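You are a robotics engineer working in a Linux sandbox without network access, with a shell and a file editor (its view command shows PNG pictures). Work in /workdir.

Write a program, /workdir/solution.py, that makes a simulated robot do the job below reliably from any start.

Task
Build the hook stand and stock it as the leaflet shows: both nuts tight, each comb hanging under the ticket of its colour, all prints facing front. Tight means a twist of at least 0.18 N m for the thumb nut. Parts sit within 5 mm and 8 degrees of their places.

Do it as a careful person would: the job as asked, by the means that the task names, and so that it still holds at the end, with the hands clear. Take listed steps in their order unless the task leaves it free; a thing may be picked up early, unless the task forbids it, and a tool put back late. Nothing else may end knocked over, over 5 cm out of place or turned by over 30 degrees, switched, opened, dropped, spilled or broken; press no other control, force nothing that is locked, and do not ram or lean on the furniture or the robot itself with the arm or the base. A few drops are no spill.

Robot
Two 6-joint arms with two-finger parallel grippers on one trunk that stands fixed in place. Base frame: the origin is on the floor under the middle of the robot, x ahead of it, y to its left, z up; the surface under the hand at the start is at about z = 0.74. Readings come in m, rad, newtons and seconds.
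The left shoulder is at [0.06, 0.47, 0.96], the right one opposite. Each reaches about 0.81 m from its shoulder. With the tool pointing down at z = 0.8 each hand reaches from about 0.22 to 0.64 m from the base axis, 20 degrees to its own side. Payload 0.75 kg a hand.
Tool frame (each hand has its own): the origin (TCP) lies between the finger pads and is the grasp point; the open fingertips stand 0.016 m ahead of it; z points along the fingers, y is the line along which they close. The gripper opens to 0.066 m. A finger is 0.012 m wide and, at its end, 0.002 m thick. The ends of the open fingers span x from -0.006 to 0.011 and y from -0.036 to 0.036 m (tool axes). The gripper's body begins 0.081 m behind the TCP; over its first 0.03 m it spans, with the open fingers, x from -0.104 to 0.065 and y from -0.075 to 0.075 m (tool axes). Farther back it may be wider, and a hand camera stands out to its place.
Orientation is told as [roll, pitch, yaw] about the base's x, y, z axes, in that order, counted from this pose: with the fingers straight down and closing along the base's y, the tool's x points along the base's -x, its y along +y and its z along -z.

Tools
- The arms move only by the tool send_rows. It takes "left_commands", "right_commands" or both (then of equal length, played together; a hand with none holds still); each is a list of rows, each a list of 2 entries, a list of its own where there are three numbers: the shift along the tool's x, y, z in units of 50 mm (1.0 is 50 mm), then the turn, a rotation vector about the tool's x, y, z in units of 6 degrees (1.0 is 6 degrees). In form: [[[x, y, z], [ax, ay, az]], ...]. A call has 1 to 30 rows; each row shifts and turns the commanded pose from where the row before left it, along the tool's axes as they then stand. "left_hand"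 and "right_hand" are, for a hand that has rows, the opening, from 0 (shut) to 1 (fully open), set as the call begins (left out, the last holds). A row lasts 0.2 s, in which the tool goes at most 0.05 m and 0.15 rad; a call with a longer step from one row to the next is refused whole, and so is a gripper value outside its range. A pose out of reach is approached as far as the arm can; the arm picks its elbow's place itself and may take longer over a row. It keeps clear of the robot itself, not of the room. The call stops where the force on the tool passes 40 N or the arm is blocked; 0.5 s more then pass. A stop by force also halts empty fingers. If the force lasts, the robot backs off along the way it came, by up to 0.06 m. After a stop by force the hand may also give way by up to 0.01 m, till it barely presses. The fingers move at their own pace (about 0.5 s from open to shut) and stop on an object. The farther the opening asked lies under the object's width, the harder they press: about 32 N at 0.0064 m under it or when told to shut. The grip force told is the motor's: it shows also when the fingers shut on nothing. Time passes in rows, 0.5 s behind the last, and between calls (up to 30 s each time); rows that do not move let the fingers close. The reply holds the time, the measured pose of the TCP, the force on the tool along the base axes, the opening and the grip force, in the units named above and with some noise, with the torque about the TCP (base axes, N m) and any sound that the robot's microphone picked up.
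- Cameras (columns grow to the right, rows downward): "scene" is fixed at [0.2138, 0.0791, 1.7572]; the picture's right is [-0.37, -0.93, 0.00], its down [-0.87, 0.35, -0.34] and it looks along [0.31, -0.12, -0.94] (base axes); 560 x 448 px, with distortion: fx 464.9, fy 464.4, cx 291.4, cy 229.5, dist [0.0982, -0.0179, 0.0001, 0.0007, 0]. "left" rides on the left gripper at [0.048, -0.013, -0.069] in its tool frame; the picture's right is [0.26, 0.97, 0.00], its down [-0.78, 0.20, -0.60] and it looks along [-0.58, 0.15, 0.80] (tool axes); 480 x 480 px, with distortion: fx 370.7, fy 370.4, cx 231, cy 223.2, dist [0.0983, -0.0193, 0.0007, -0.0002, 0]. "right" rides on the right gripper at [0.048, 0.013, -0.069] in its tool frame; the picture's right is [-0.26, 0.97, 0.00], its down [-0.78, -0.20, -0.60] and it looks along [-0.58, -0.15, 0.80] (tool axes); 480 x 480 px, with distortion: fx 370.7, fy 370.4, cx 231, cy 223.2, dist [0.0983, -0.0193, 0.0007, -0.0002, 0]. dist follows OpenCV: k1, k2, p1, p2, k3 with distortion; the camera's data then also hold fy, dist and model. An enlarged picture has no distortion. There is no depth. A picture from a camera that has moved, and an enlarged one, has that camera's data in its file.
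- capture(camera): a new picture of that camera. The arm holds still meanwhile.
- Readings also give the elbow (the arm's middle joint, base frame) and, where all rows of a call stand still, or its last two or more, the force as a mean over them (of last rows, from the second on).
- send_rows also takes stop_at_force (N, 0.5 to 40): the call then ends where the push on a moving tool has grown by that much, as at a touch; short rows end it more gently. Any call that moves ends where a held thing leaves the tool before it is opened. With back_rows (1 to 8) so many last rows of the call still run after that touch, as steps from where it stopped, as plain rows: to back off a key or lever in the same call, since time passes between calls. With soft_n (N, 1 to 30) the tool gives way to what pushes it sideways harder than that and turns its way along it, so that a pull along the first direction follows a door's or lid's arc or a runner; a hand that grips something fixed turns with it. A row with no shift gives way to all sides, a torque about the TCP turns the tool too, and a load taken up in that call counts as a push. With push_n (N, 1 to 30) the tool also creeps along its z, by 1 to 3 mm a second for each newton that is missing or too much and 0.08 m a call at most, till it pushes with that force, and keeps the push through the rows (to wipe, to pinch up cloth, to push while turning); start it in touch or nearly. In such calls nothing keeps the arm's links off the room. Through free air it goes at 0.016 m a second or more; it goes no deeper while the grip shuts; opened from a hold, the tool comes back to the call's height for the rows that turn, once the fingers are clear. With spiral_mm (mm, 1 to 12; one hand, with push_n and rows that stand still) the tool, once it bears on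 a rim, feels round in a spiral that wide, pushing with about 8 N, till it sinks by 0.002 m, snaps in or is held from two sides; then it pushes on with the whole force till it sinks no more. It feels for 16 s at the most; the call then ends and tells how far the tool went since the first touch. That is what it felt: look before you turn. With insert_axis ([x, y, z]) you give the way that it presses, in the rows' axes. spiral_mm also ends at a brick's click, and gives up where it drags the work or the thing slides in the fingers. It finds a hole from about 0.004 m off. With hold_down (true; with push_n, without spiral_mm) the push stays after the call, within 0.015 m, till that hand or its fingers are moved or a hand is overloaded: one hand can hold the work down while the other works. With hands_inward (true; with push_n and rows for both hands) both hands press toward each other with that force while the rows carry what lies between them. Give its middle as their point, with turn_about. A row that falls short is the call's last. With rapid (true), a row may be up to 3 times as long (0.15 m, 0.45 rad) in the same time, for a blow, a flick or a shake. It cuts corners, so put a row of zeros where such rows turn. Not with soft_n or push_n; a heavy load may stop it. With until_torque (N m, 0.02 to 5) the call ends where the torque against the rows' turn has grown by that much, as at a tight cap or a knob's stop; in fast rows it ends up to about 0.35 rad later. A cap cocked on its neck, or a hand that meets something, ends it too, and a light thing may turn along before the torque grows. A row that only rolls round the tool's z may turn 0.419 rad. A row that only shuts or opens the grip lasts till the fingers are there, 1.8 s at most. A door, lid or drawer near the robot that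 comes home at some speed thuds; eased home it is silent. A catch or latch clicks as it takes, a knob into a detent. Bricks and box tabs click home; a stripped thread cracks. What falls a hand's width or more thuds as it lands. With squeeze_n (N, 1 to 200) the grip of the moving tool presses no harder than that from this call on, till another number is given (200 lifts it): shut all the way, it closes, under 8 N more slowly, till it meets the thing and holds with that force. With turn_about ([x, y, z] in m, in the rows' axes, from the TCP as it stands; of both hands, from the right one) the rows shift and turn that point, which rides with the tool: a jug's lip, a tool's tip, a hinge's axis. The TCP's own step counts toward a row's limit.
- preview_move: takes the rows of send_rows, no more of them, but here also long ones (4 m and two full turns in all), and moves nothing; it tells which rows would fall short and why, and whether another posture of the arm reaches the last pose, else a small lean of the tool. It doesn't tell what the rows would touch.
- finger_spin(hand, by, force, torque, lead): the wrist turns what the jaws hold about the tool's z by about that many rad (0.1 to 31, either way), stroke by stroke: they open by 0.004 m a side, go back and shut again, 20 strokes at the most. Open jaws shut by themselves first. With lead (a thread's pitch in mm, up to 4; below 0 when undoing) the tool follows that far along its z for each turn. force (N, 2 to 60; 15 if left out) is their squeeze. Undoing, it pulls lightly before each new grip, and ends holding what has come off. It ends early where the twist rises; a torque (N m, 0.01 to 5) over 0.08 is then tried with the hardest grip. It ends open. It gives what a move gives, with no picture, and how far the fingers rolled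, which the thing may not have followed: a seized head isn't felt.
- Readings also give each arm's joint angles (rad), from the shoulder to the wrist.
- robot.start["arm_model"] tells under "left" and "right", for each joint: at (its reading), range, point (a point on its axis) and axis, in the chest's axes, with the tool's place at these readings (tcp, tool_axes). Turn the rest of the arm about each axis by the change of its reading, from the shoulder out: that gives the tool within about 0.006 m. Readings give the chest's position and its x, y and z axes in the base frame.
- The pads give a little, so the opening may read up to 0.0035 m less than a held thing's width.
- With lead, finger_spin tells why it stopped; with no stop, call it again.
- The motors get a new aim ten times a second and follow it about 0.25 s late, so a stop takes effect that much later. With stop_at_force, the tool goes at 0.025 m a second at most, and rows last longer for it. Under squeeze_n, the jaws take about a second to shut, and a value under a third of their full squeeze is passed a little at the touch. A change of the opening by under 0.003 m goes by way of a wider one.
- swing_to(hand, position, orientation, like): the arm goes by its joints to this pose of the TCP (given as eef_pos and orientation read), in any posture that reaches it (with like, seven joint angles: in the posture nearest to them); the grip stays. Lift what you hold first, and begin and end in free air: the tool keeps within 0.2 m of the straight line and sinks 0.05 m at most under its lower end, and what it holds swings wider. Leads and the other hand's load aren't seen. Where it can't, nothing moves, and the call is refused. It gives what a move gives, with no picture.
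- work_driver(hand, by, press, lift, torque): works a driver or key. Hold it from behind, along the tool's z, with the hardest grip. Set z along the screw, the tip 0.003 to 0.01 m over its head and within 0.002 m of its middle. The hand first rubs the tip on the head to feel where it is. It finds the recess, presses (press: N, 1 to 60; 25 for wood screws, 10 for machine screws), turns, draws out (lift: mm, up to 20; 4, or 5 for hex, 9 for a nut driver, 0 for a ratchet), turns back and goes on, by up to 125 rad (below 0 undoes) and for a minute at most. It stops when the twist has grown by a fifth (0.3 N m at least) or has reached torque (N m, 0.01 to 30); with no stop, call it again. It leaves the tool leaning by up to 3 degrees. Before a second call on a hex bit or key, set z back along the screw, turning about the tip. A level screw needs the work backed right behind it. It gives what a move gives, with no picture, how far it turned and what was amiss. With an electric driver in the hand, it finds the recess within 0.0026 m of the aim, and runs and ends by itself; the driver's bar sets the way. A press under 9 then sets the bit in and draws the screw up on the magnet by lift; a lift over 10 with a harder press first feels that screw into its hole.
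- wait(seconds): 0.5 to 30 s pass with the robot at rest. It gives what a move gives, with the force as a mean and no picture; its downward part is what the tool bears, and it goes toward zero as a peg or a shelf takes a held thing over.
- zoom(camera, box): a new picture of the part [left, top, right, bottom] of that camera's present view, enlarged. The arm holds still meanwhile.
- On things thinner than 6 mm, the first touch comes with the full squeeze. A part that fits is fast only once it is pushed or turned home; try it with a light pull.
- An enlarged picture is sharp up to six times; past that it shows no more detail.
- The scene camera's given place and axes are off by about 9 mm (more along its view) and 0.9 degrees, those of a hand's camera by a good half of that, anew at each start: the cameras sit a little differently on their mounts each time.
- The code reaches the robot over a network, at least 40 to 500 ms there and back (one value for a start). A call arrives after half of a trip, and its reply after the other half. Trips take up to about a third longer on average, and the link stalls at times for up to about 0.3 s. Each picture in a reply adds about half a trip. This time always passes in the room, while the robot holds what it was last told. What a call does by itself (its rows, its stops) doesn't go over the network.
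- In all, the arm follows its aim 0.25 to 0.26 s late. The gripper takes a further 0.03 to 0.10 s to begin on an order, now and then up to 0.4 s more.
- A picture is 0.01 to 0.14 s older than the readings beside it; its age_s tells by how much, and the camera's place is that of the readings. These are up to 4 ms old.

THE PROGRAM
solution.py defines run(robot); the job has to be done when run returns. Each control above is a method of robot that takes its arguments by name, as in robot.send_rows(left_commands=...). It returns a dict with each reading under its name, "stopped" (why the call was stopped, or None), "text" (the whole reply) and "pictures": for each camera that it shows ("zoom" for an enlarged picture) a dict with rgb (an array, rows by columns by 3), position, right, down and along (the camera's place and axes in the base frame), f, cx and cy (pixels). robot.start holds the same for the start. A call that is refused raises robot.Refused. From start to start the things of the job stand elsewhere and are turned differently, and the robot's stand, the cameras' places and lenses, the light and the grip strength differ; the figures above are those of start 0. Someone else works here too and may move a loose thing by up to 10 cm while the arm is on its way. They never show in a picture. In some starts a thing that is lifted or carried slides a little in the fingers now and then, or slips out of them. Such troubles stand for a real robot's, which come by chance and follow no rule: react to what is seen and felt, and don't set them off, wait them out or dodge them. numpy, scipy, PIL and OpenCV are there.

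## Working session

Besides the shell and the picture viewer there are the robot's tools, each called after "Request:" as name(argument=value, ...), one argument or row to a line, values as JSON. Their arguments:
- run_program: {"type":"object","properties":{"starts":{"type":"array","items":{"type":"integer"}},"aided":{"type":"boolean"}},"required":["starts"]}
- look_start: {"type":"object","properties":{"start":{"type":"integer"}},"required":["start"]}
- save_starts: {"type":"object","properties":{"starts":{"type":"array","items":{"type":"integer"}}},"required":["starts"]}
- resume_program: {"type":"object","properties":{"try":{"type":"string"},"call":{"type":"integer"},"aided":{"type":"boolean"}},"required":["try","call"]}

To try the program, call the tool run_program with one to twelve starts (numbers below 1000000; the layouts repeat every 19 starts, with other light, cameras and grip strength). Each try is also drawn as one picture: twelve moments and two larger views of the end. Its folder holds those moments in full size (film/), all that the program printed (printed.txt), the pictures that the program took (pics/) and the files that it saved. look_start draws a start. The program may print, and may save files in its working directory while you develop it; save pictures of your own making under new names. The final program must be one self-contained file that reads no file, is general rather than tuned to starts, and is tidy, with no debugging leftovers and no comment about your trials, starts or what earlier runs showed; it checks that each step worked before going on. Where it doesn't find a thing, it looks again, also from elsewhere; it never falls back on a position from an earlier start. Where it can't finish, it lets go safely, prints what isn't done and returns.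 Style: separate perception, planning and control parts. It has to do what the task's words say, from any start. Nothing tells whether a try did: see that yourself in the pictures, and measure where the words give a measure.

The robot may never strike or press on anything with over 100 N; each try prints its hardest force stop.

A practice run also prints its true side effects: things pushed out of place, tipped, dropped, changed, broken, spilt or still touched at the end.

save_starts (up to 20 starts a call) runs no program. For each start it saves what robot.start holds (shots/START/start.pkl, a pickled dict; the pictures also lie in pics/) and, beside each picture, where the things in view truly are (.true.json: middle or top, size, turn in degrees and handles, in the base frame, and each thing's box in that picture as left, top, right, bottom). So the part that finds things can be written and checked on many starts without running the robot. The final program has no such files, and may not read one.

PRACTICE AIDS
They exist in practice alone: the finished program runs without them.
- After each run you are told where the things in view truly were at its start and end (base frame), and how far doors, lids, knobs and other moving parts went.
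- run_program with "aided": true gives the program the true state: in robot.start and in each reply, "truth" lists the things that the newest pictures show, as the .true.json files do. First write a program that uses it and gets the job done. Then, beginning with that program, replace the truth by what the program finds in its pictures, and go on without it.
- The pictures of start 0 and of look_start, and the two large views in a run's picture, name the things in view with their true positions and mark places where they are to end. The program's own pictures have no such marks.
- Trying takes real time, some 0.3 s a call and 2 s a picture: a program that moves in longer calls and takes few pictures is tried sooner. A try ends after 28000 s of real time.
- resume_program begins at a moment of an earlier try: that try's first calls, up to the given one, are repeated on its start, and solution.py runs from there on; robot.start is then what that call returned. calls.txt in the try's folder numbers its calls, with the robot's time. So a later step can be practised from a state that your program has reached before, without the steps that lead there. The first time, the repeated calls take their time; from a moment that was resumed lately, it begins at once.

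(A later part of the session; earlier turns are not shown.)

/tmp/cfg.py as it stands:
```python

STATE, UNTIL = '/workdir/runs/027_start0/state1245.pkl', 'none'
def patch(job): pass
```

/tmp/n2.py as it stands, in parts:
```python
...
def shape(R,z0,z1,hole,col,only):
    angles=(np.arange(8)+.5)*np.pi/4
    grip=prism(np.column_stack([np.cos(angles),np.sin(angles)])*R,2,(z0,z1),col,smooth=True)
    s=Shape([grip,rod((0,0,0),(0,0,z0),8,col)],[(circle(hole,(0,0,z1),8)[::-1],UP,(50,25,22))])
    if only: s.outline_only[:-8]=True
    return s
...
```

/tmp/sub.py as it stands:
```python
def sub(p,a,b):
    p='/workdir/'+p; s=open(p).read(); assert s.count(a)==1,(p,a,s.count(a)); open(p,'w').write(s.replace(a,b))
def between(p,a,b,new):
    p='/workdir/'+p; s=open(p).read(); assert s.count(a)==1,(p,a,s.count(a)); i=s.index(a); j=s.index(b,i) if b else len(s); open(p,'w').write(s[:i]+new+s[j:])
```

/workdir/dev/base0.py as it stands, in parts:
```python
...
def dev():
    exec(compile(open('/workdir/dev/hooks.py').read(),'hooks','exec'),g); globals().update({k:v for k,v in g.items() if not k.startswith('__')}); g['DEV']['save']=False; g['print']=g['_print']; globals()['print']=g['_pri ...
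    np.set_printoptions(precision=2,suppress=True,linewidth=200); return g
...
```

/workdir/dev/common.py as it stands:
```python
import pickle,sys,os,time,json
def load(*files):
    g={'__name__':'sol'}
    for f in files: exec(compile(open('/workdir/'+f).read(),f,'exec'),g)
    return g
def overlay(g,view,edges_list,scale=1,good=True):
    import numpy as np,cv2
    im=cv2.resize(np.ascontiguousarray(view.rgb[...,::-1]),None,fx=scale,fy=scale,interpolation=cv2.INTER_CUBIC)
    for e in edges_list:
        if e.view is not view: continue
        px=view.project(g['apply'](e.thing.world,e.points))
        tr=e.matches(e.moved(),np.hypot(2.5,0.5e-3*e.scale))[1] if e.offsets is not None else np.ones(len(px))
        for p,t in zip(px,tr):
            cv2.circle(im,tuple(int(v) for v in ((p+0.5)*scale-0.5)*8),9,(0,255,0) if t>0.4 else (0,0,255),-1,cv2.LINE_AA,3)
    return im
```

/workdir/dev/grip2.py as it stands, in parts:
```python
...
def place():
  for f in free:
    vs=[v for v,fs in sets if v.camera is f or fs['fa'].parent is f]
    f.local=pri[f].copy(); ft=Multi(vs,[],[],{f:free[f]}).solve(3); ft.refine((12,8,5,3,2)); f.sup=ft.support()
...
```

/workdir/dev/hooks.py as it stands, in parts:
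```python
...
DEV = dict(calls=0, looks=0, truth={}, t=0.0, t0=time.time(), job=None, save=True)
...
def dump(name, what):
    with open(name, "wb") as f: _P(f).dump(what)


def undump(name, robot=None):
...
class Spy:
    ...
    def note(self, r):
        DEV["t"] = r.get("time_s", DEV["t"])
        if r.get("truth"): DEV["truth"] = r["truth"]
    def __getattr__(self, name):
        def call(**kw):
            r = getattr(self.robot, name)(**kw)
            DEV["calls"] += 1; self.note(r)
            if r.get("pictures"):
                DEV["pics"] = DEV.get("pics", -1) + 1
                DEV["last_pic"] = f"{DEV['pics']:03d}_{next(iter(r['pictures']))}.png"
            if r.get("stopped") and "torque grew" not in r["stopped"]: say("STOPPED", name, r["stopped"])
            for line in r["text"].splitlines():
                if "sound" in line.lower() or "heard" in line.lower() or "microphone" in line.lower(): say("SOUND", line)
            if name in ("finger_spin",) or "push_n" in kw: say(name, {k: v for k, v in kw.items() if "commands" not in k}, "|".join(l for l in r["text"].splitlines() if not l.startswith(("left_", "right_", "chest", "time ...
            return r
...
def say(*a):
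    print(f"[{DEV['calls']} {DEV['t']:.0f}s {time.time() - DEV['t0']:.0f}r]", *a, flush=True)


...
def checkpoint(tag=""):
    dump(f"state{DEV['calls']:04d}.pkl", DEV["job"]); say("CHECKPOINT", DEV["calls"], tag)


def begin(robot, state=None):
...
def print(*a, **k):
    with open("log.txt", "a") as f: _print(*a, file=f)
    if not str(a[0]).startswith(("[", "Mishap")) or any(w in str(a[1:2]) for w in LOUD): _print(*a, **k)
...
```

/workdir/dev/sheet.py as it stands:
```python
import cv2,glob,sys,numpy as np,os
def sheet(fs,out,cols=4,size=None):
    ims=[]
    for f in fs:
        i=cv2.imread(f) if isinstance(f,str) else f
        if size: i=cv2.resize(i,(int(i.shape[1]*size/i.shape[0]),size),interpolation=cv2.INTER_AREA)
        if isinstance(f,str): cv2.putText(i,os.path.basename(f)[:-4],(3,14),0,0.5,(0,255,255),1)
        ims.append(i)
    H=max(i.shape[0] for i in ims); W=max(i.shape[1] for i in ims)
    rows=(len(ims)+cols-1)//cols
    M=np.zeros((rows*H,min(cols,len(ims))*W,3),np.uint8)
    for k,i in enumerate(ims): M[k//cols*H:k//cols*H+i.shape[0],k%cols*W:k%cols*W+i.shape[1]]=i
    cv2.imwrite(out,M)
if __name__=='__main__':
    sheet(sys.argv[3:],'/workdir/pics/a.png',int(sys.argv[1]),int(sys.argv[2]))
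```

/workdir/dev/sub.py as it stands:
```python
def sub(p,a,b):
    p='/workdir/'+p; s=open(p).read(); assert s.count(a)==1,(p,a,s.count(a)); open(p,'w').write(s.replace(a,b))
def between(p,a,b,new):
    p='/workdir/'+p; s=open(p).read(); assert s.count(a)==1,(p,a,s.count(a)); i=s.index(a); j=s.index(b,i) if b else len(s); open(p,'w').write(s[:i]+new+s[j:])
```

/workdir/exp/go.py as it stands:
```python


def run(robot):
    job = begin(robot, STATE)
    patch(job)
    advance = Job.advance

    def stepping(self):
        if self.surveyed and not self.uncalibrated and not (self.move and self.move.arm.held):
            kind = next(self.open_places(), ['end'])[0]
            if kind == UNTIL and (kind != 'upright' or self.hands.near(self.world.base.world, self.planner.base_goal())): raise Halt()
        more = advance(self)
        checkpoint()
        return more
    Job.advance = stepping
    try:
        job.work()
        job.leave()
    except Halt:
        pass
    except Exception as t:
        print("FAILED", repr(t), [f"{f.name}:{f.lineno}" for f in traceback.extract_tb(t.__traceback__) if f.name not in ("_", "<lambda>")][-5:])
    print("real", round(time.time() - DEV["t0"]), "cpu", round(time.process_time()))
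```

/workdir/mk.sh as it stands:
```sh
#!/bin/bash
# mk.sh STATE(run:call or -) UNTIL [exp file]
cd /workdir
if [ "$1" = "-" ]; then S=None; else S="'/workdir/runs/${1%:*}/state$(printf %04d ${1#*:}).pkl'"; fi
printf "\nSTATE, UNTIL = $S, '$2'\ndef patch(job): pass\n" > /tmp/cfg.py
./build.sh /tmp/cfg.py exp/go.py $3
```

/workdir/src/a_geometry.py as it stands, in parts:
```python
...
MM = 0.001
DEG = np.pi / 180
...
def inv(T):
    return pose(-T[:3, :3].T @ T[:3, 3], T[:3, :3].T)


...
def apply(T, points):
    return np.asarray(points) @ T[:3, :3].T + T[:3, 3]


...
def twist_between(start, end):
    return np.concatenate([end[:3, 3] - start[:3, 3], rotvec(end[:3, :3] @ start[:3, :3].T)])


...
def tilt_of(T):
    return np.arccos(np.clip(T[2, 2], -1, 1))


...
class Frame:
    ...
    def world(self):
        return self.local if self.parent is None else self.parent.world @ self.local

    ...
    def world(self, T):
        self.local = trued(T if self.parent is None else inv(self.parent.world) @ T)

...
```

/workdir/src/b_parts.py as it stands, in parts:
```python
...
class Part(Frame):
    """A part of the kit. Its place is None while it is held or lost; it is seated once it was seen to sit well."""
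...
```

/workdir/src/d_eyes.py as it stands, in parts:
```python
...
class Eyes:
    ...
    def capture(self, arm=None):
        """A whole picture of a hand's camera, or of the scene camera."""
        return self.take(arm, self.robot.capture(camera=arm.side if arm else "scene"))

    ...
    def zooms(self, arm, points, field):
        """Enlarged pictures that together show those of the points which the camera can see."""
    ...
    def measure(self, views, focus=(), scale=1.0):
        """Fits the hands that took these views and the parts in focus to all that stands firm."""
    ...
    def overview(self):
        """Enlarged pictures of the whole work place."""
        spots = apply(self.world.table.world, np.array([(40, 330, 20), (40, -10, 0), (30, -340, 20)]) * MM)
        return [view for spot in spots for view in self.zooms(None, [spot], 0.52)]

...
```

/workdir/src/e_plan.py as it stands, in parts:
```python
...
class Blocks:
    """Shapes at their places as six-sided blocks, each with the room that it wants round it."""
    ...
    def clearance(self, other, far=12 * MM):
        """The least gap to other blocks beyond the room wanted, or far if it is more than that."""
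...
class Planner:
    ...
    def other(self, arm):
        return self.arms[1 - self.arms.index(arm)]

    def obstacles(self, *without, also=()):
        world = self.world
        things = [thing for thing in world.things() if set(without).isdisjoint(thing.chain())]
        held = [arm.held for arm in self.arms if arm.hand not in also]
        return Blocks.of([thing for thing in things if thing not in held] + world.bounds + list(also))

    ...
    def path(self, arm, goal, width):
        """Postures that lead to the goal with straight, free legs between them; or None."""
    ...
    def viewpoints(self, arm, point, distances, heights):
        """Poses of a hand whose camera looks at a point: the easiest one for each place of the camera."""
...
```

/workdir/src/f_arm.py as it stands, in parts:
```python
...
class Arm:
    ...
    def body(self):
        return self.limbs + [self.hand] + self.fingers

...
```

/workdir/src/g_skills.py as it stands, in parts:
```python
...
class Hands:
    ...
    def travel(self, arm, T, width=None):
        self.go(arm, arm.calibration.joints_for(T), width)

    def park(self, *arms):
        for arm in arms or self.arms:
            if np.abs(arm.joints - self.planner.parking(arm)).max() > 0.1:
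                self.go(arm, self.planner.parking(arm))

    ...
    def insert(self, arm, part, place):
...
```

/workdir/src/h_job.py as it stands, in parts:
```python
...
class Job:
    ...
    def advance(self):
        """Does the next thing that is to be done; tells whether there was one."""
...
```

View /workdir/pics/leaf.png

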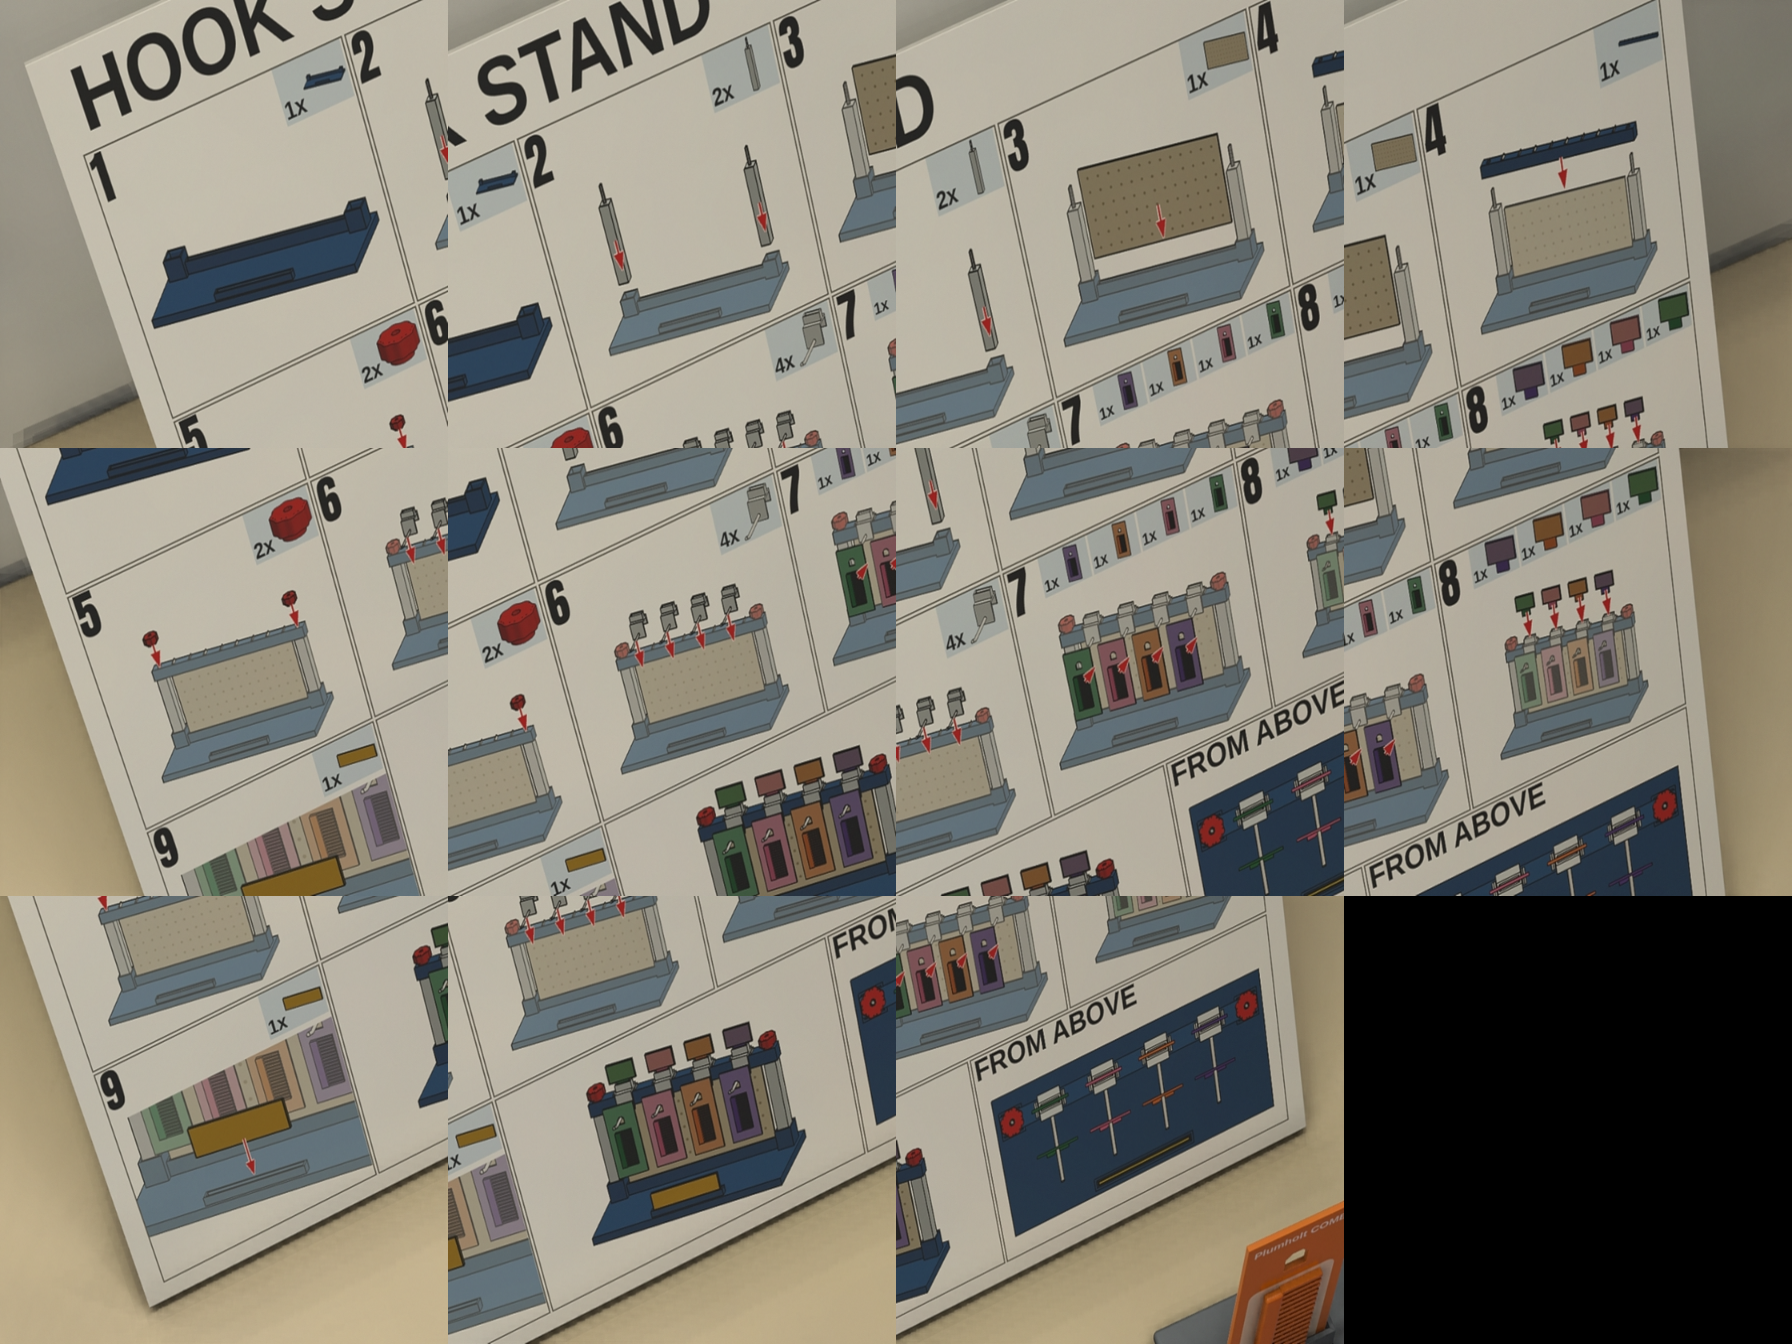

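```bash
cd /workdir && cat > dev/t_comb.py <<'E'
from base0 import *
dev(); from base0 import *
j=undump('/workdir/runs/028_start0/state1307.pkl',None); w=j.world
print(w.base.world[:3,3]*1e3)
for p in w.parts:
    if p.kind in('comb','hook','bar','ticket','sign'): print(p.name, twist_between(p.place.seat,p.local)*U, apply(p.world,p.shape.middle)*1e3, apply(inv(w.base.world)@p.world,p.shape.middle)*1e3)
E
python3 dev/t_comb.py; grep -n "CARRY\|done;" runs/027_start0/log.txt | cut -c1-220 | head -24; cat runs/027_start0/printed.txt | head; ls runs/027_start0 | grep -v "look\|state"
```

```text
[383.52   0.84 740.13]
bar [2.56 1.03 0.   0.12 0.18 0.09] [427.57   2.81 900.99] [ 45.4    1.01 160.5 ]
hook [-0.63  0.55  0.   -0.47 -2.86  0.28] [393.93 -99.53 900.56] [   9.97 -100.73  160.24]
hook [-0.57  0.73  0.   -0.26 -2.49  0.29] [392.63 -31.34 900.85] [  9.87 -32.53 160.61]
hook [ 0.1  -0.3   0.    0.05 -2.09 -0.31] [390.66 104.02 901.23] [ 10.27 102.85 161.14]
hook [-0.55  1.05  0.   -0.12 -2.59  0.25] [391.37  37.01 900.86] [  9.8   35.83 160.7 ]
green comb [ 0.86 -0.28  0.   -0.46  0.65  0.11] [380.23 104.14 853.77] [ -0.56 103.2  113.77]
pink comb [ 1.38  0.47  0.    0.87 -0.07  0.87] [381.2   36.31 853.28] [ -0.77  35.37 113.2 ]
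orange comb [1.58 0.28 0.   0.02 0.33 0.01] [382.94 -31.49 853.34] [ -0.21 -32.45 113.18]
purple comb [ 0.54 -0.83  0.   -0.97  0.43 -0.45] [ 383.61 -100.01  852.93] [  -0.74 -100.97  112.69]
green ticket [-0.34 -0.38  0.   -0.09 -2.07 -0.39] [423.67 104.07 932.01] [ 43.53 102.29 191.66]
pink ticket [ 0.05 -0.13  0.    0.41 -3.53  0.22] [423.98  37.52 931.9 ] [ 42.67  35.74 191.47]
orange ticket [ 0.03 -0.19  0.    0.2  -3.37 -0.08] [425.33 -30.7  931.84] [ 42.83 -32.5  191.33]
purple ticket [-0.01 -0.49  0.    0.15 -3.14  0.01] [426.48 -99.08 931.77] [  42.78 -100.88  191.18]
sign [ 0.48  0.13  0.    0.16 -3.53 -0.02] [321.45  -0.12 771.48] [-61.82   0.08  31.87]
2:[816 1227s 115r] CARRY green comb right cost 4.67 width 52 open [66. 66.] from [ 649.8 -336.7  746.     0.4    1.5] to [381.5 -31.5 799.3   1.    0.6] depth 43 z [ 5.2  0.  -8.5] [ 5.1  0.1 -8.6] xz -0.5 strain 0.00 0.
32:[856 1281s 179r]  done; misfit [0.8 1.8] True
35:[856 1281s 180r] CARRY green comb left cost 1.03 width 52 open [66. 66.] from [382.9 -33.7 799.2   1.    1.9] to [379.4 101.  800.    2.    0.4] depth 43 z [ 6.5 -0.1 -7.6] [ 6.5  0.2 -7.6] xz 0.7 strain 0.10 0.00
76:[902 1352s 258r]  done; misfit [1.9 0.8] True
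79:[902 1352s 258r] CARRY pink comb right cost 0.82 width 2 open [20.3 12.3] from [ 569.2 -257.2  746.     0.4    1.5] to [382.   35.7 799.1   0.5   0.9] depth 43 z [ 0.2  5.  -8.7] [ 0.1  5.  -8.7] xz -0.5 strain 0.00 0
111:[942 1423s 337r]  done; misfit [4.4 1.4] False
114:[942 1423s 338r] CARRY pink comb left cost 1.08 width 2 open [12.3 20.3] from [386.   34.8 799.6   0.4   1.2] to [381.7  35.7 799.6   1.2   0.3] depth 43 z [ 0.1 -1.9 -9.8] [ 0.1 -1.7 -9.8] xz -0.2 strain 0.00 0.00
154:[985 1487s 404r]  done; misfit [1.6 1.2] True
157:[985 1487s 405r] CARRY orange comb right cost 2.58 width 52 open [66. 62.] from [ 649.2 -256.7  746.     0.4    1.5] to [382.4 -31.6 799.3  -0.1   0.6] depth 43 z [ 5.2  0.  -8.5] [ 5.1 -0.  -8.6] xz 0.5 strain 0.01 
188:[1026 1551s 467r]  done; misfit [2.1 0.3] True
191:[1026 1551s 467r] CARRY purple comb right cost 0.44 width 2 open [20.3 20.3] from [ 569.8 -337.2  746.     0.4    1.5] to [384.1 -99.9 798.6   1.    0.8] depth 43 z [ 0.2  1.7 -9.8] [ 0.1  1.7 -9.9] xz -0.2 strain 0.
224:[1066 1606s 521r]  done; misfit [1.4 1.2] True
227:[1066 1606s 522r] CARRY purple ticket left cost 1.49 width 3 open [20.8 20.8] from [540.3 307.6 746.    0.4   0. ] to [429.5 -98.6 910.   -0.    0.6] depth 11 z [ 0.1 -7.7 -6.4] [ 0.  -7.7 -6.4] xz -0.8 strain 0.12 0
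273:[1125 1696s 626r]  done; misfit [1.3 3.1] True
276:[1125 1696s 626r] CARRY orange ticket left cost 0.55 width 3 open [20.8 20.8] from [460.3 307.  746.    0.4   0. ] to [426.6 -31.1 911.    1.    1. ] depth 11 z [ 0.  -6.4 -7.7] [ 0.2 -6.3 -7.7] xz -0.6 strain 0.00 0
307:[1165 1754s 689r]  done; misfit [1.2 3.4] True
310:[1165 1754s 690r] CARRY pink ticket left cost 0.22 width 3 open [20.8 20.8] from [540.8 237.6 746.    0.4   0. ] to [426.2  36.8 911.1   1.1   1.2] depth 11 z [ 0.  -5.  -8.7] [ 0.1 -4.8 -8.8] xz 0.5 strain 0.00 0.00
340:[1204 1810s 750r]  done; misfit [1.2 3.6] True
343:[1204 1810s 750r] CARRY green ticket left cost 0.06 width 3 open [20.8 20.8] from [460.9 237.  746.    0.4   0. ] to [425.3 103.3 911.3   0.6   0.9] depth 11 z [ 0.  -1.7 -9.8] [ 0.2 -1.7 -9.8] xz 0.2 strain 0.00 0.0
373:[1245 1871s 808r]  done; misfit [1.1 2.1] True
real 808 cpu 162
calls.txt
film
film.png
log.txt
pics
printed.txt
solution.py
```

```bash
cd /workdir && ls runs/028_start0/pics | grep png | head -24 | tr '\n' ' '; rm -f pics/a.png; F=$(ls runs/028_start0/pics/*.png | grep -v /000_ | sed -n '8p;9p;12p;14p;16p;18p'); python3 dev/sheet.py 3 560 $F
```

```text
1320_zoom.png 1323_left.png 1327_left.png 1338_zoom.png 1339_zoom.png 1340_zoom.png 1341_zoom.png 1342_right.png 1343_left.png 1349_zoom.png 1350_zoom.png 1351_zoom.png 1352_zoom.png 1353_left.png 1379_zoom.png 1380_left.png 1381_zoom.png 1382_zoom.png 1386_zoom.png 1387_zoom.png 1388_zoom.png 1391_left.png 1393_right.png 1395_right.png 
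```

View /workdir/pics/a.png

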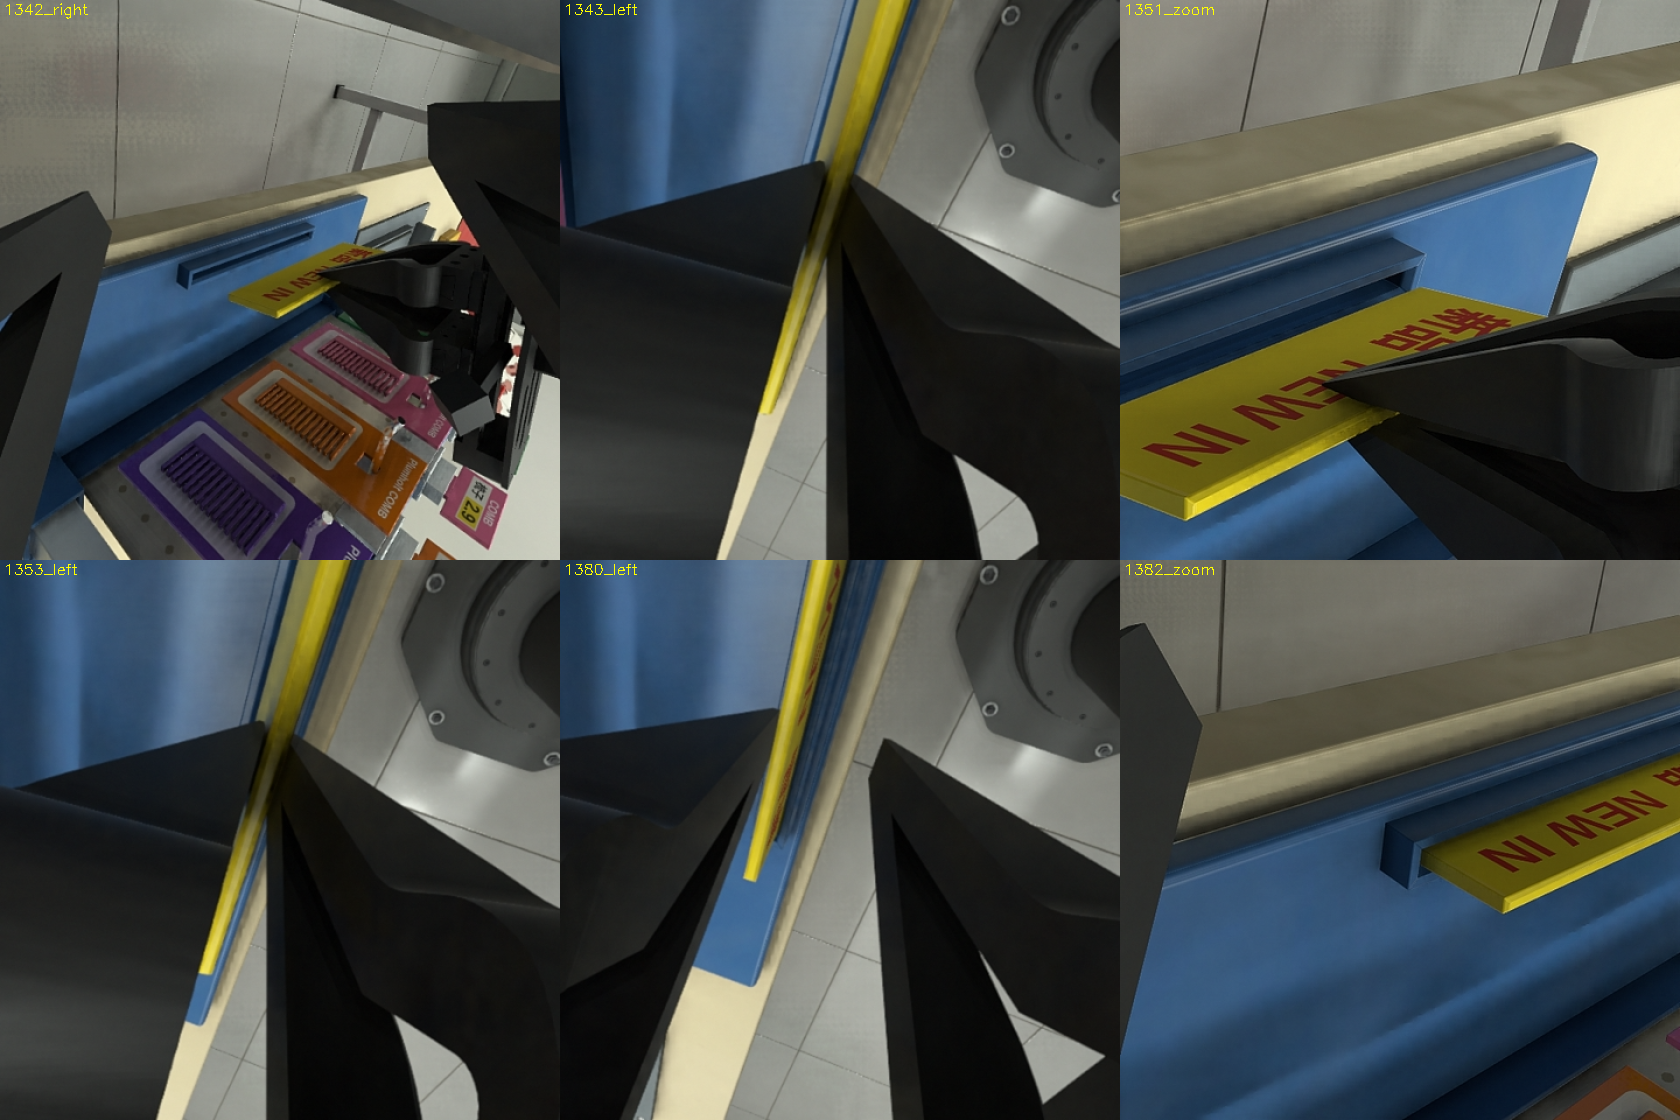

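```bash
cd /workdir && for d in runs/011* runs/017* runs/018* runs/012*; do echo $d $(stat -c %w $d | cut -c12-19) $(stat -c %y $d/film.png | cut -c12-19) $(wc -l < $d/calls.txt) $(tail -1 $d/printed.txt | cut -c1-100); done; nproc; ps aux --sort=-%cpu | head -5; df -h /workdir | tail -1; du -sh runs
```

```text
runs/011_start1 18:25:04 00:00:00 6 [6 6s 8r] kit [373.1 -95.8 740. -0.1 0. ]
runs/011_start10 18:24:28 00:00:00 6 [6 7s 10r] kit [420.6 90.7 740. 0.3 0. ]
runs/011_start14 18:24:31 00:00:00 6 [6 7s 11r] kit [409.1 112.4 740. -0. 0. ]
runs/011_start15 18:25:03 00:00:00 6 [6 7s 11r] kit [480.9 -54.4 740. -0.5 0. ]
runs/011_start16 18:24:30 00:00:00 6 [6 8s 12r] kit [438.8 -80.2 740. -0.7 0. ]
runs/011_start3 18:25:03 00:00:00 6 [6 6s 10r] kit [470.1 -97.5 740. 0.4 0. ]
runs/011_start5 18:25:04 00:00:00 6 [6 6s 9r] kit [407. -9.5 740. -0.6 0. ]
runs/011_start7 18:24:29 00:00:00 6 [6 7s 10r] kit [411.7 -5.4 740. -0.4 0. ]
runs/017_start0 18:49:00 00:00:00 117 <run_path>.Missing: the base is not where it should be
runs/017_start14 18:48:59 00:00:00 32 <run_path>.Trouble: the nut lies otherwise than thought
runs/018_start0 18:55:06 00:00:00 422
runs/018_start14 18:55:05 00:00:00 73 FAILED Missing('the nut is not where it should be') ['advance:2267', 'move_base:2244', 'clear_way:22
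runs/012_start0 18:30:14 00:00:00 24 [24 65s 78r] CHECKPOINT 24 calibrated
runs/012_start1 18:30:13 00:00:00 25 [25 69s 78r] CHECKPOINT 25 calibrated
2
USER       PID %CPU %MEM    VSZ   RSS TTY      STAT START   TIME COMMAND
agent     5492  4.5  0.0   5848  3192 ?        S    21:30   0:00 bash /dev/fd/3
root         1  0.3  0.3  68068 13660 ?        S<Ll 17:10   1:00 /process_api --firecracker-init --addr 0.0.0.0:2024 --max-ws-buffer-size 32768 --block-local-connections --log-vsock-port 5002 --control-vsock-port 5001 --listen-vsock-port 2024 --tcp-readiness-only --auth-required
root      5392  0.1  0.0      0     0 ?        I    21:29   0:00 [kdamond.0]
/dev/vda        252G  2.1G   80G   3% /
640M	runs
```

```bash
cd /workdir && cat dev/t_search.py dev/common.py; for n in 3 15 16; do python3 -c "
import json;d=json.load(open('shots/$n/pics/000_scene.true.json'))
for t in d['things']:
    if 'display' in t['name']: print($n,t)"; done; rm -f pics/a.png; python3 dev/sheet.py 3 520 $(for n in 3 15 16; do ls runs/011_start$n/pics/*zoom.png | tail -1; done)
```

```text
from base0 import *
globals().update({k:v for k,v in dev().items() if k[:2]!='__'})
ims=[]
for run in sys.argv[1:]:
    r=Replay(run); old=undump(glob.glob(r.dir+'/state*')[0],r); j=Job(r); DEV['job']=j; w=j.world; e=j.eyes
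    for a,b in zip(j.arms,old.arms): a.joints=b.joints; a.place_frames()
    e.scene_camera.local=old.eyes.scene_camera.local
    views=e.find_kit(); print(run)
    e.check_holders(views)
    for p in w.parts:
        if not p.parent: print(round(e.search(views,p),2))
    f=Fit(views,w.things()[1:],e.scenery(),{e.scene_camera:doubt(1e-3,1e-3)}); f.refine((1,))
    ims+=[draw(v,f.edges) for v in views[1:]]
sheet(ims,'pics/a.png',4)
import pickle,sys,os,time,json
def load(*files):
    g={'__name__':'sol'}
    for f in files: exec(compile(open('/workdir/'+f).read(),f,'exec'),g)
    return g
def overlay(g,view,edges_list,scale=1,good=True):
    import numpy as np,cv2
    im=cv2.resize(np.ascontiguousarray(view.rgb[...,::-1]),None,fx=scale,fy=scale,interpolation=cv2.INTER_CUBIC)
    for e in edges_list:
        if e.view is not view: continue
        px=view.project(g['apply'](e.thing.world,e.points))
        tr=e.matches(e.moved(),np.hypot(2.5,0.5e-3*e.scale))[1] if e.offsets is not None else np.ones(len(px))
        for p,t in zip(px,tr):
            cv2.circle(im,tuple(int(v) for v in ((p+0.5)*scale-0.5)*8),9,(0,255,0) if t>0.4 else (0,0,255),-1,cv2.LINE_AA,3)
    return im
3 {'name': 'display hook', 'centre': [0.43, -0.287, 0.751], 'size': [0.028, 0.099, 0.04], 'yaw': 112.0, 'tilt': 104, 'foot_top_z': [0.722, 0.78], 'box': [356, 229, 375, 273]}
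3 {'name': 'display hook', 'centre': [0.434, -0.385, 0.779], 'size': [0.028, 0.099, 0.04], 'yaw': -90.0, 'tilt': 0, 'foot_top_z': [0.759, 0.799], 'box': [392, 213, 418, 252]}
3 {'name': 'display hook', 'centre': [0.434, -0.437, 0.779], 'size': [0.028, 0.099, 0.04], 'yaw': -90.0, 'tilt': 0, 'foot_top_z': [0.759, 0.799], 'box': [416, 200, 440, 244]}
3 {'name': 'display hook', 'centre': [0.434, -0.489, 0.779], 'size': [0.028, 0.099, 0.04], 'yaw': -90.0, 'tilt': 0, 'foot_top_z': [0.759, 0.799]}
15 {'name': 'display hook', 'centre': [0.434, -0.283, 0.779], 'size': [0.028, 0.099, 0.04], 'yaw': -90.0, 'tilt': 0, 'foot_top_z': [0.759, 0.799], 'box': [369, 250, 381, 256]}
15 {'name': 'display hook', 'centre': [0.434, -0.335, 0.779], 'size': [0.028, 0.099, 0.04], 'yaw': -90.0, 'tilt': 0, 'foot_top_z': [0.759, 0.799], 'box': [387, 256, 404, 299]}
15 {'name': 'display hook', 'centre': [0.434, -0.387, 0.779], 'size': [0.028, 0.099, 0.04], 'yaw': -90.0, 'tilt': 0, 'foot_top_z': [0.759, 0.799], 'box': [410, 261, 426, 305]}
15 {'name': 'display hook', 'centre': [0.421, -0.518, 0.754], 'size': [0.028, 0.099, 0.04], 'yaw': 75.0, 'tilt': 90, 'foot_top_z': [0.74, 0.768], 'box': [450, 284, 481, 324]}
16 {'name': 'display hook', 'centre': [0.384, -0.333, 0.779], 'size': [0.028, 0.099, 0.04], 'yaw': -90.0, 'tilt': 0, 'foot_top_z': [0.759, 0.799], 'box': [265, 276, 316, 303]}
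16 {'name': 'display hook', 'centre': [0.384, -0.385, 0.779], 'size': [0.028, 0.099, 0.04], 'yaw': -90.0, 'tilt': 0, 'foot_top_z': [0.759, 0.799], 'box': [273, 294, 326, 324]}
16 {'name': 'display hook', 'centre': [0.405, -0.442, 0.774], 'size': [0.028, 0.099, 0.04], 'yaw': 77.0, 'tilt': 25, 'foot_top_z': [0.735, 0.813], 'box': [293, 326, 349, 353]}
16 {'name': 'display hook', 'centre': [0.384, -0.489, 0.779], 'size': [0.028, 0.099, 0.04], 'yaw': -90.0, 'tilt': 0, 'foot_top_z': [0.759, 0.799], 'box': [295, 335, 352, 368]}
```

View /workdir/pics/a.png

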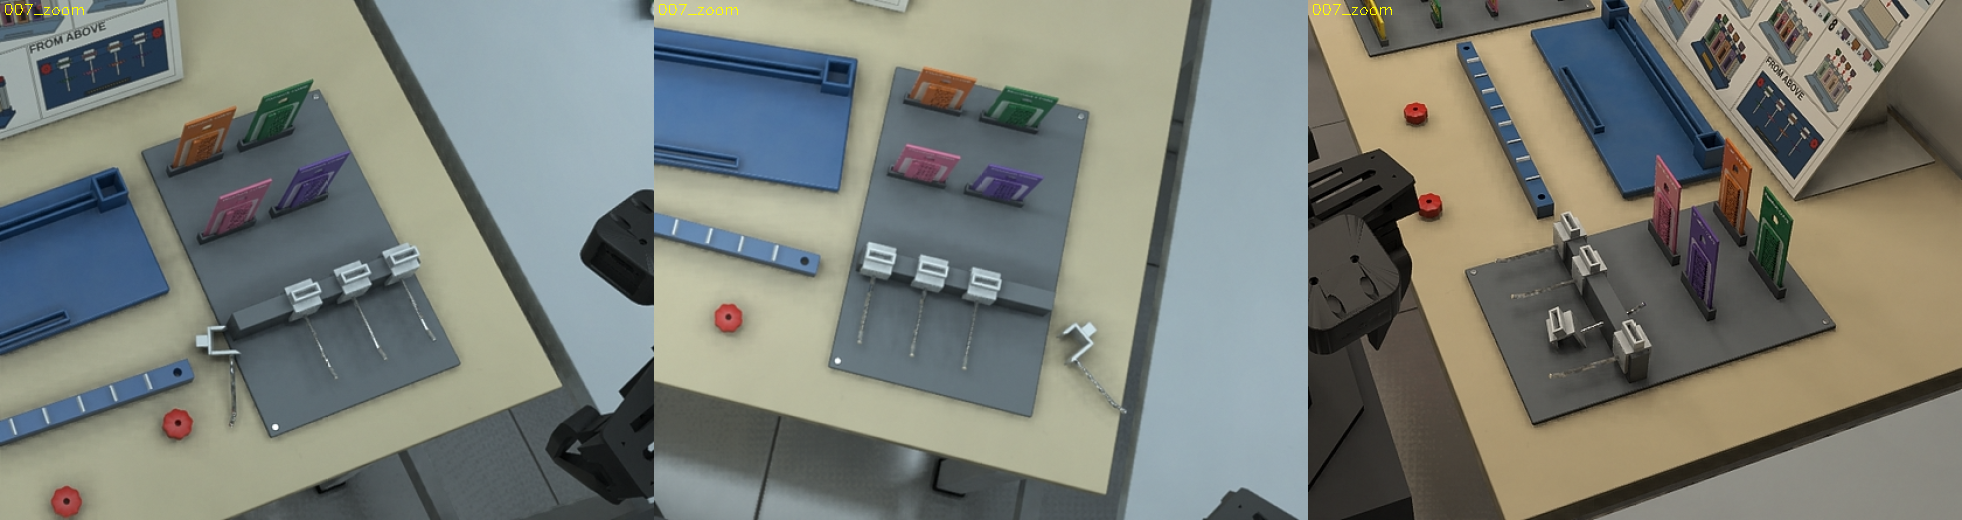

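```bash
cd /workdir && python3 - <<'E'
import sys; sys.path.insert(0,'dev')
from sub import *
sub('dev/hooks.py','''        if r.get("truth"): DEV["truth"] = r["truth"]
''','''        if r.get("truth"):
            DEV["truth"] = r["truth"]; things = r["truth"]["things"] if isinstance(r["truth"], dict) else r["truth"]
            old = DEV.setdefault("old", [])
            for t in things:
                if "centre" not in t: continue
                same = [o for o in old if o["name"] == t["name"]]
                d = [np.linalg.norm(np.subtract(o["centre"], t["centre"])) for o in same]
                if d and min(d) < 0.0016: continue
                if d and min(d) < 0.02: old.remove(same[int(np.argmin(d))])
                if DEV["calls"] > DEV.get("first", 0): say("  truth", t["name"], np.array(t["centre"]) * 1e3, t.get("yaw"), t.get("tilt"), f"moved {min(d) * 1e3:.0f}" if d else "")
                old.append(t)
''')
E
cat > /tmp/p2.py <<'E'
def run(robot):
    job = begin(robot, None); e, w, P = job.eyes, job.world, job.planner
    for _ in range(3): job.advance()
    checkpoint()
    views = e.overview(); T = DEV["truth"]; things = T["things"] if isinstance(T, dict) else T
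    t = [t for t in things if "display" in t["name"] and t["tilt"] > 5][0]; print(t); p = np.array(t["centre"])
    views += e.zooms(None, [p], 0.2)
    dump("look900.pkl", (job, views, t, None))
    arm = job.arms[1]; obstacles = P.obstacles(also=P.other(arm).body)
    for k, height in enumerate((75, 55, 38)):
        hands = [T for group in P.viewpoints(arm, p, (0.2,), (height,)) for T in group]
        hands = [T for T in sorted(hands, key=arm.strain) if Blocks(P.body(arm, T, arm.FULL_WIDTH, (35.0, 35.0))).clearance(obstacles, MM) > 0]
        if hands:
            job.hands.travel(arm, hands[0], arm.FULL_WIDTH); v = e.capture(arm); e.measure([v])
            dump(f"look{901 + k}.pkl", (job, [v], t, None))
    job.hands.park(); checkpoint()
E
./mk.sh - none /tmp/p2.py
```

```text
(no output)
```

Request:
run_program(
  starts=[3,15,16,35],
  aided=true,
)

```text
start 3: the program ran to its end; ended at 100 s after 36 calls; force stops 0; side effects: none; picture: runs/029_start3/film.png
truly, at the start (base frame, m): hook stand base middle [0.602, -0.107, 0.762], turned -90.0 degrees; upright middle [0.655, 0.145, 0.829], turned -90.0 degrees; upright middle [0.655, 0.205, 0.829], turned -90.0 degrees; dotted back panel middle [0.52, 0.28, 0.812], turned 0.0 degrees; hook bar middle [0.454, -0.099, 0.751], turned -92.0 degrees; display hook middle [0.43, -0.287, 0.751], turned 112.0 degrees; green comb middle [0.647, -0.435, 0.801], turned -90.0 degrees; green ticket middle [0.465, 0.14, 0.766], turned -90.0 degrees; display hook middle [0.434, -0.385, 0.779], turned -90.0 degrees; pink comb middle [0.567, -0.355, 0.801], turned -90.0 degrees; pink ticket middle [0.545, 0.14, 0.766], turned -90.0 degrees; display hook middle [0.434, -0.437, 0.779],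 turned -90.0 degrees; orange comb middle [0.647, -0.355, 0.801], turned -90.0 degrees; orange ticket middle [0.465, 0.21, 0.766], turned -90.0 degrees; display hook middle [0.434, -0.489, 0.779], turned -90.0 degrees; purple comb middle [0.567, -0.435, 0.801], turned -90.0 degrees
truly, at the end (base frame, m): hook stand base middle [0.602, -0.107, 0.762], turned -90.0 degrees; upright middle [0.655, 0.145, 0.829], turned -90.0 degrees; upright middle [0.655, 0.205, 0.829], turned -90.0 degrees; dotted back panel middle [0.52, 0.28, 0.812], turned 0.0 degrees; hook bar middle [0.454, -0.099, 0.751], turned -92.0 degrees; display hook middle [0.43, -0.287, 0.751], turned 112.0 degrees; green comb middle [0.647, -0.435, 0.801], turned -90.0 degrees; green ticket middle [0.465, 0.14, 0.766], turned -90.0 degrees; display hook middle [0.434, -0.385, 0.779], turned -90.0 degrees; pink comb middle [0.567, -0.355, 0.801], turned -90.0 degrees; pink ticket middle [0.545, 0.14, 0.766], turned -90.0 degrees; display hook middle [0.434, -0.437, 0.779], turned -90.0 degrees; orange comb middle [0.647, -0.355, 0.801], turned -90.0 degrees; orange ticket middle [0.465, 0.21, 0.766], turned -90.0 degrees; display hook middle [0.434, -0.489, 0.779], turned -90.0 degrees; purple comb middle [0.567, -0.435, 0.801], turned -90.0 degrees
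{'name': 'display hook', 'centre': [0.43, -0.287, 0.751], 'size': [0.028, 0.099, 0.04], 'yaw': 112.0, 'tilt': 104, 'foot_top_z': [0.722, 0.78]}

start 15: the program ran to its end; ended at 99 s after 35 calls; force stops 0; side effects: none; picture: runs/029_start15/film.png
truly, at the start (base frame, m): hook stand base middle [0.594, -0.056, 0.762], turned -85.0 degrees; upright middle [0.655, 0.195, 0.829], turned -90.0 degrees; upright middle [0.655, 0.255, 0.829], turned -90.0 degrees; dotted back panel middle [0.52, 0.33, 0.812], turned 0.0 degrees; hook bar middle [0.458, -0.063, 0.751], turned -91.0 degrees; display hook middle [0.434, -0.283, 0.779], turned -90.0 degrees; green comb middle [0.647, -0.385, 0.801], turned -90.0 degrees; green ticket middle [0.465, 0.19, 0.766], turned -90.0 degrees; display hook middle [0.434, -0.335, 0.779], turned -90.0 degrees; pink comb middle [0.567, -0.305, 0.801], turned -90.0 degrees; pink ticket middle [0.545, 0.19, 0.766], turned -90.0 degrees; display hook middle [0.434, -0.387, 0.779], turned -90.0 degrees; orange comb middle [0.647, -0.305, 0.801], turned -90.0 degrees; orange ticket middle [0.465, 0.26, 0.766], turned -90.0 degrees; display hook middle [0.421, -0.518, 0.754], turned 75.0 degrees; purple comb middle [0.567, -0.385, 0.801], turned -90.0 degrees
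truly, at the end (base frame, m): hook stand base middle [0.594, -0.056, 0.762], turned -85.0 degrees; upright middle [0.655, 0.195, 0.829], turned -90.0 degrees; upright middle [0.655, 0.255, 0.829], turned -90.0 degrees; dotted back panel middle [0.52, 0.33, 0.812], turned 0.0 degrees; hook bar middle [0.458, -0.063, 0.751], turned -91.0 degrees; display hook middle [0.434, -0.283, 0.779], turned -90.0 degrees; green comb middle [0.647, -0.385, 0.801], turned -90.0 degrees; green ticket middle [0.465, 0.19, 0.766], turned -90.0 degrees; display hook middle [0.434, -0.335, 0.779], turned -90.0 degrees; pink comb middle [0.567, -0.305, 0.801], turned -90.0 degrees; pink ticket middle [0.545, 0.19, 0.766], turned -90.0 degrees; display hook middle [0.434, -0.387, 0.779], turned -90.0 degrees; orange comb middle [0.647, -0.305, 0.801], turned -90.0 degrees; orange ticket middle [0.465, 0.26, 0.766], turned -90.0 degrees; display hook middle [0.421, -0.518, 0.754], turned 75.0 degrees; purple comb middle [0.567, -0.385, 0.801], turned -90.0 degrees
{'name': 'display hook', 'centre': [0.421, -0.518, 0.754], 'size': [0.028, 0.099, 0.04], 'yaw': 75.0, 'tilt': 90, 'foot_top_z': [0.74, 0.768]}

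start 16: the program ran to its end; ended at 111 s after 35 calls; force stops 0; side effects: none; picture: runs/029_start16/film.png
truly, at the start (base frame, m): hook stand base middle [0.591, -0.103, 0.762], turned -92.0 degrees; upright middle [0.605, 0.145, 0.829], turned -90.0 degrees; upright middle [0.605, 0.205, 0.829], turned -90.0 degrees; dotted back panel middle [0.47, 0.28, 0.812], turned 0.0 degrees; hook bar middle [0.425, -0.1, 0.751], turned -92.0 degrees; display hook middle [0.384, -0.333, 0.779], turned -90.0 degrees; green comb middle [0.597, -0.435, 0.801], turned -90.0 degrees; green ticket middle [0.415, 0.14, 0.766], turned -90.0 degrees; display hook middle [0.384, -0.385, 0.779], turned -90.0 degrees; pink comb middle [0.517, -0.355, 0.801], turned -90.0 degrees; pink ticket middle [0.495, 0.14, 0.766], turned -90.0 degrees; display hook middle [0.405, -0.442, 0.774], turned 77.0 degrees; orange comb middle [0.597, -0.355, 0.801], turned -90.0 degrees; orange ticket middle [0.415, 0.21, 0.766], turned -90.0 degrees; display hook middle [0.384, -0.489, 0.779], turned -90.0 degrees; purple comb middle [0.517, -0.435, 0.801], turned -90.0 degrees
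truly, at the end (base frame, m): hook stand base middle [0.591, -0.103, 0.762], turned -92.0 degrees; upright middle [0.605, 0.145, 0.829], turned -90.0 degrees; upright middle [0.605, 0.205, 0.829], turned -90.0 degrees; dotted back panel middle [0.47, 0.28, 0.812], turned 0.0 degrees; hook bar middle [0.425, -0.1, 0.751], turned -92.0 degrees; display hook middle [0.384, -0.333, 0.779], turned -90.0 degrees; green comb middle [0.597, -0.435, 0.801], turned -90.0 degrees; green ticket middle [0.415, 0.14, 0.766], turned -90.0 degrees; display hook middle [0.384, -0.385, 0.779], turned -90.0 degrees; pink comb middle [0.517, -0.355, 0.801], turned -90.0 degrees; pink ticket middle [0.495, 0.14, 0.766], turned -90.0 degrees; display hook middle [0.405, -0.442, 0.774], turned 77.0 degrees; orange comb middle [0.597, -0.355, 0.801], turned -90.0 degrees; orange ticket middle [0.415, 0.21, 0.766], turned -90.0 degrees; display hook middle [0.384, -0.489, 0.779], turned -90.0 degrees; purple comb middle [0.517, -0.435, 0.801], turned -90.0 degrees
{'name': 'display hook', 'centre': [0.405, -0.442, 0.774], 'size': [0.028, 0.099, 0.04], 'yaw': 77.0, 'tilt': 25, 'foot_top_z': [0.735, 0.813]}

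start 35: the program ran to its end; ended at 89 s after 35 calls; force stops 0; side effects: none; picture: runs/029_start35/film.png
truly, at the start (base frame, m): hook stand base middle [0.591, -0.103, 0.762], turned -92.0 degrees; upright middle [0.605, 0.145, 0.829], turned -90.0 degrees; upright middle [0.605, 0.205, 0.829], turned -90.0 degrees; dotted back panel middle [0.47, 0.28, 0.812], turned 0.0 degrees; hook bar middle [0.425, -0.099, 0.751], turned -92.0 degrees; display hook middle [0.384, -0.333, 0.779], turned -90.0 degrees; green comb middle [0.597, -0.435, 0.801], turned -90.0 degrees; green ticket middle [0.415, 0.14, 0.766], turned -90.0 degrees; display hook middle [0.384, -0.385, 0.779], turned -90.0 degrees; pink comb middle [0.517, -0.355, 0.801], turned -90.0 degrees; pink ticket middle [0.495, 0.14, 0.766], turned -90.0 degrees; display hook middle [0.405, -0.442, 0.774], turned 77.0 degrees; orange comb middle [0.597, -0.355, 0.801], turned -90.0 degrees; orange ticket middle [0.415, 0.21, 0.766], turned -90.0 degrees; display hook middle [0.384, -0.489, 0.779], turned -90.0 degrees; purple comb middle [0.517, -0.435, 0.801], turned -90.0 degrees
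truly, at the end (base frame, m): hook stand base middle [0.591, -0.103, 0.762], turned -92.0 degrees; upright middle [0.605, 0.145, 0.829], turned -90.0 degrees; upright middle [0.605, 0.205, 0.829], turned -90.0 degrees; dotted back panel middle [0.47, 0.28, 0.812], turned 0.0 degrees; hook bar middle [0.425, -0.099, 0.751], turned -92.0 degrees; display hook middle [0.384, -0.333, 0.779], turned -90.0 degrees; green comb middle [0.597, -0.435, 0.801], turned -90.0 degrees; green ticket middle [0.415, 0.14, 0.766], turned -90.0 degrees; display hook middle [0.384, -0.385, 0.779], turned -90.0 degrees; pink comb middle [0.517, -0.355, 0.801], turned -90.0 degrees; pink ticket middle [0.495, 0.14, 0.766], turned -90.0 degrees; display hook middle [0.405, -0.442, 0.774], turned 77.0 degrees; orange comb middle [0.597, -0.355, 0.801], turned -90.0 degrees; orange ticket middle [0.415, 0.21, 0.766], turned -90.0 degrees; display hook middle [0.384, -0.489, 0.779], turned -90.0 degrees; purple comb middle [0.517, -0.435, 0.801], turned -90.0 degrees
{'name': 'display hook', 'centre': [0.405, -0.442, 0.774], 'size': [0.028, 0.099, 0.04], 'yaw': 77.0, 'tilt': 25, 'foot_top_z': [0.735, 0.813]}
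```

```bash
cd /workdir && rm -f pics/a.png; python3 dev/sheet.py 4 440 $(for n in 3 15 16; do ls runs/029_start$n/pics/*.png | tail -4; done); python3 - <<'E'
import sys; sys.path.insert(0,'/workdir/dev')
from base0 import *
p=Part('hook')
for T in p.lies: print(T[2,:3], tilt_of(T)/DEG, T[:3,3]*1e3)
print(p.shape.balance*1e3)
E
```

```text
[-0.5   0.    0.87] 30.007266462975355 [ 8.2   0.   17.09]
[0. 1. 0.] 90.0 [ 6.93 -4.41 14.  ]
[-1.  0.  0.] 90.0 [ 4.41  0.   13.4 ]
[ 0. -1.  0.] 90.0 [ 6.93  4.41 14.  ]
[-0.81  0.   -0.59] 126.11934084947974 [-0.52  0.   12.  ]
[ 0.31  0.   -0.95] 161.71898973112735 [-7.96  0.   14.1 ]
[-6.93 -0.   -4.41]
```

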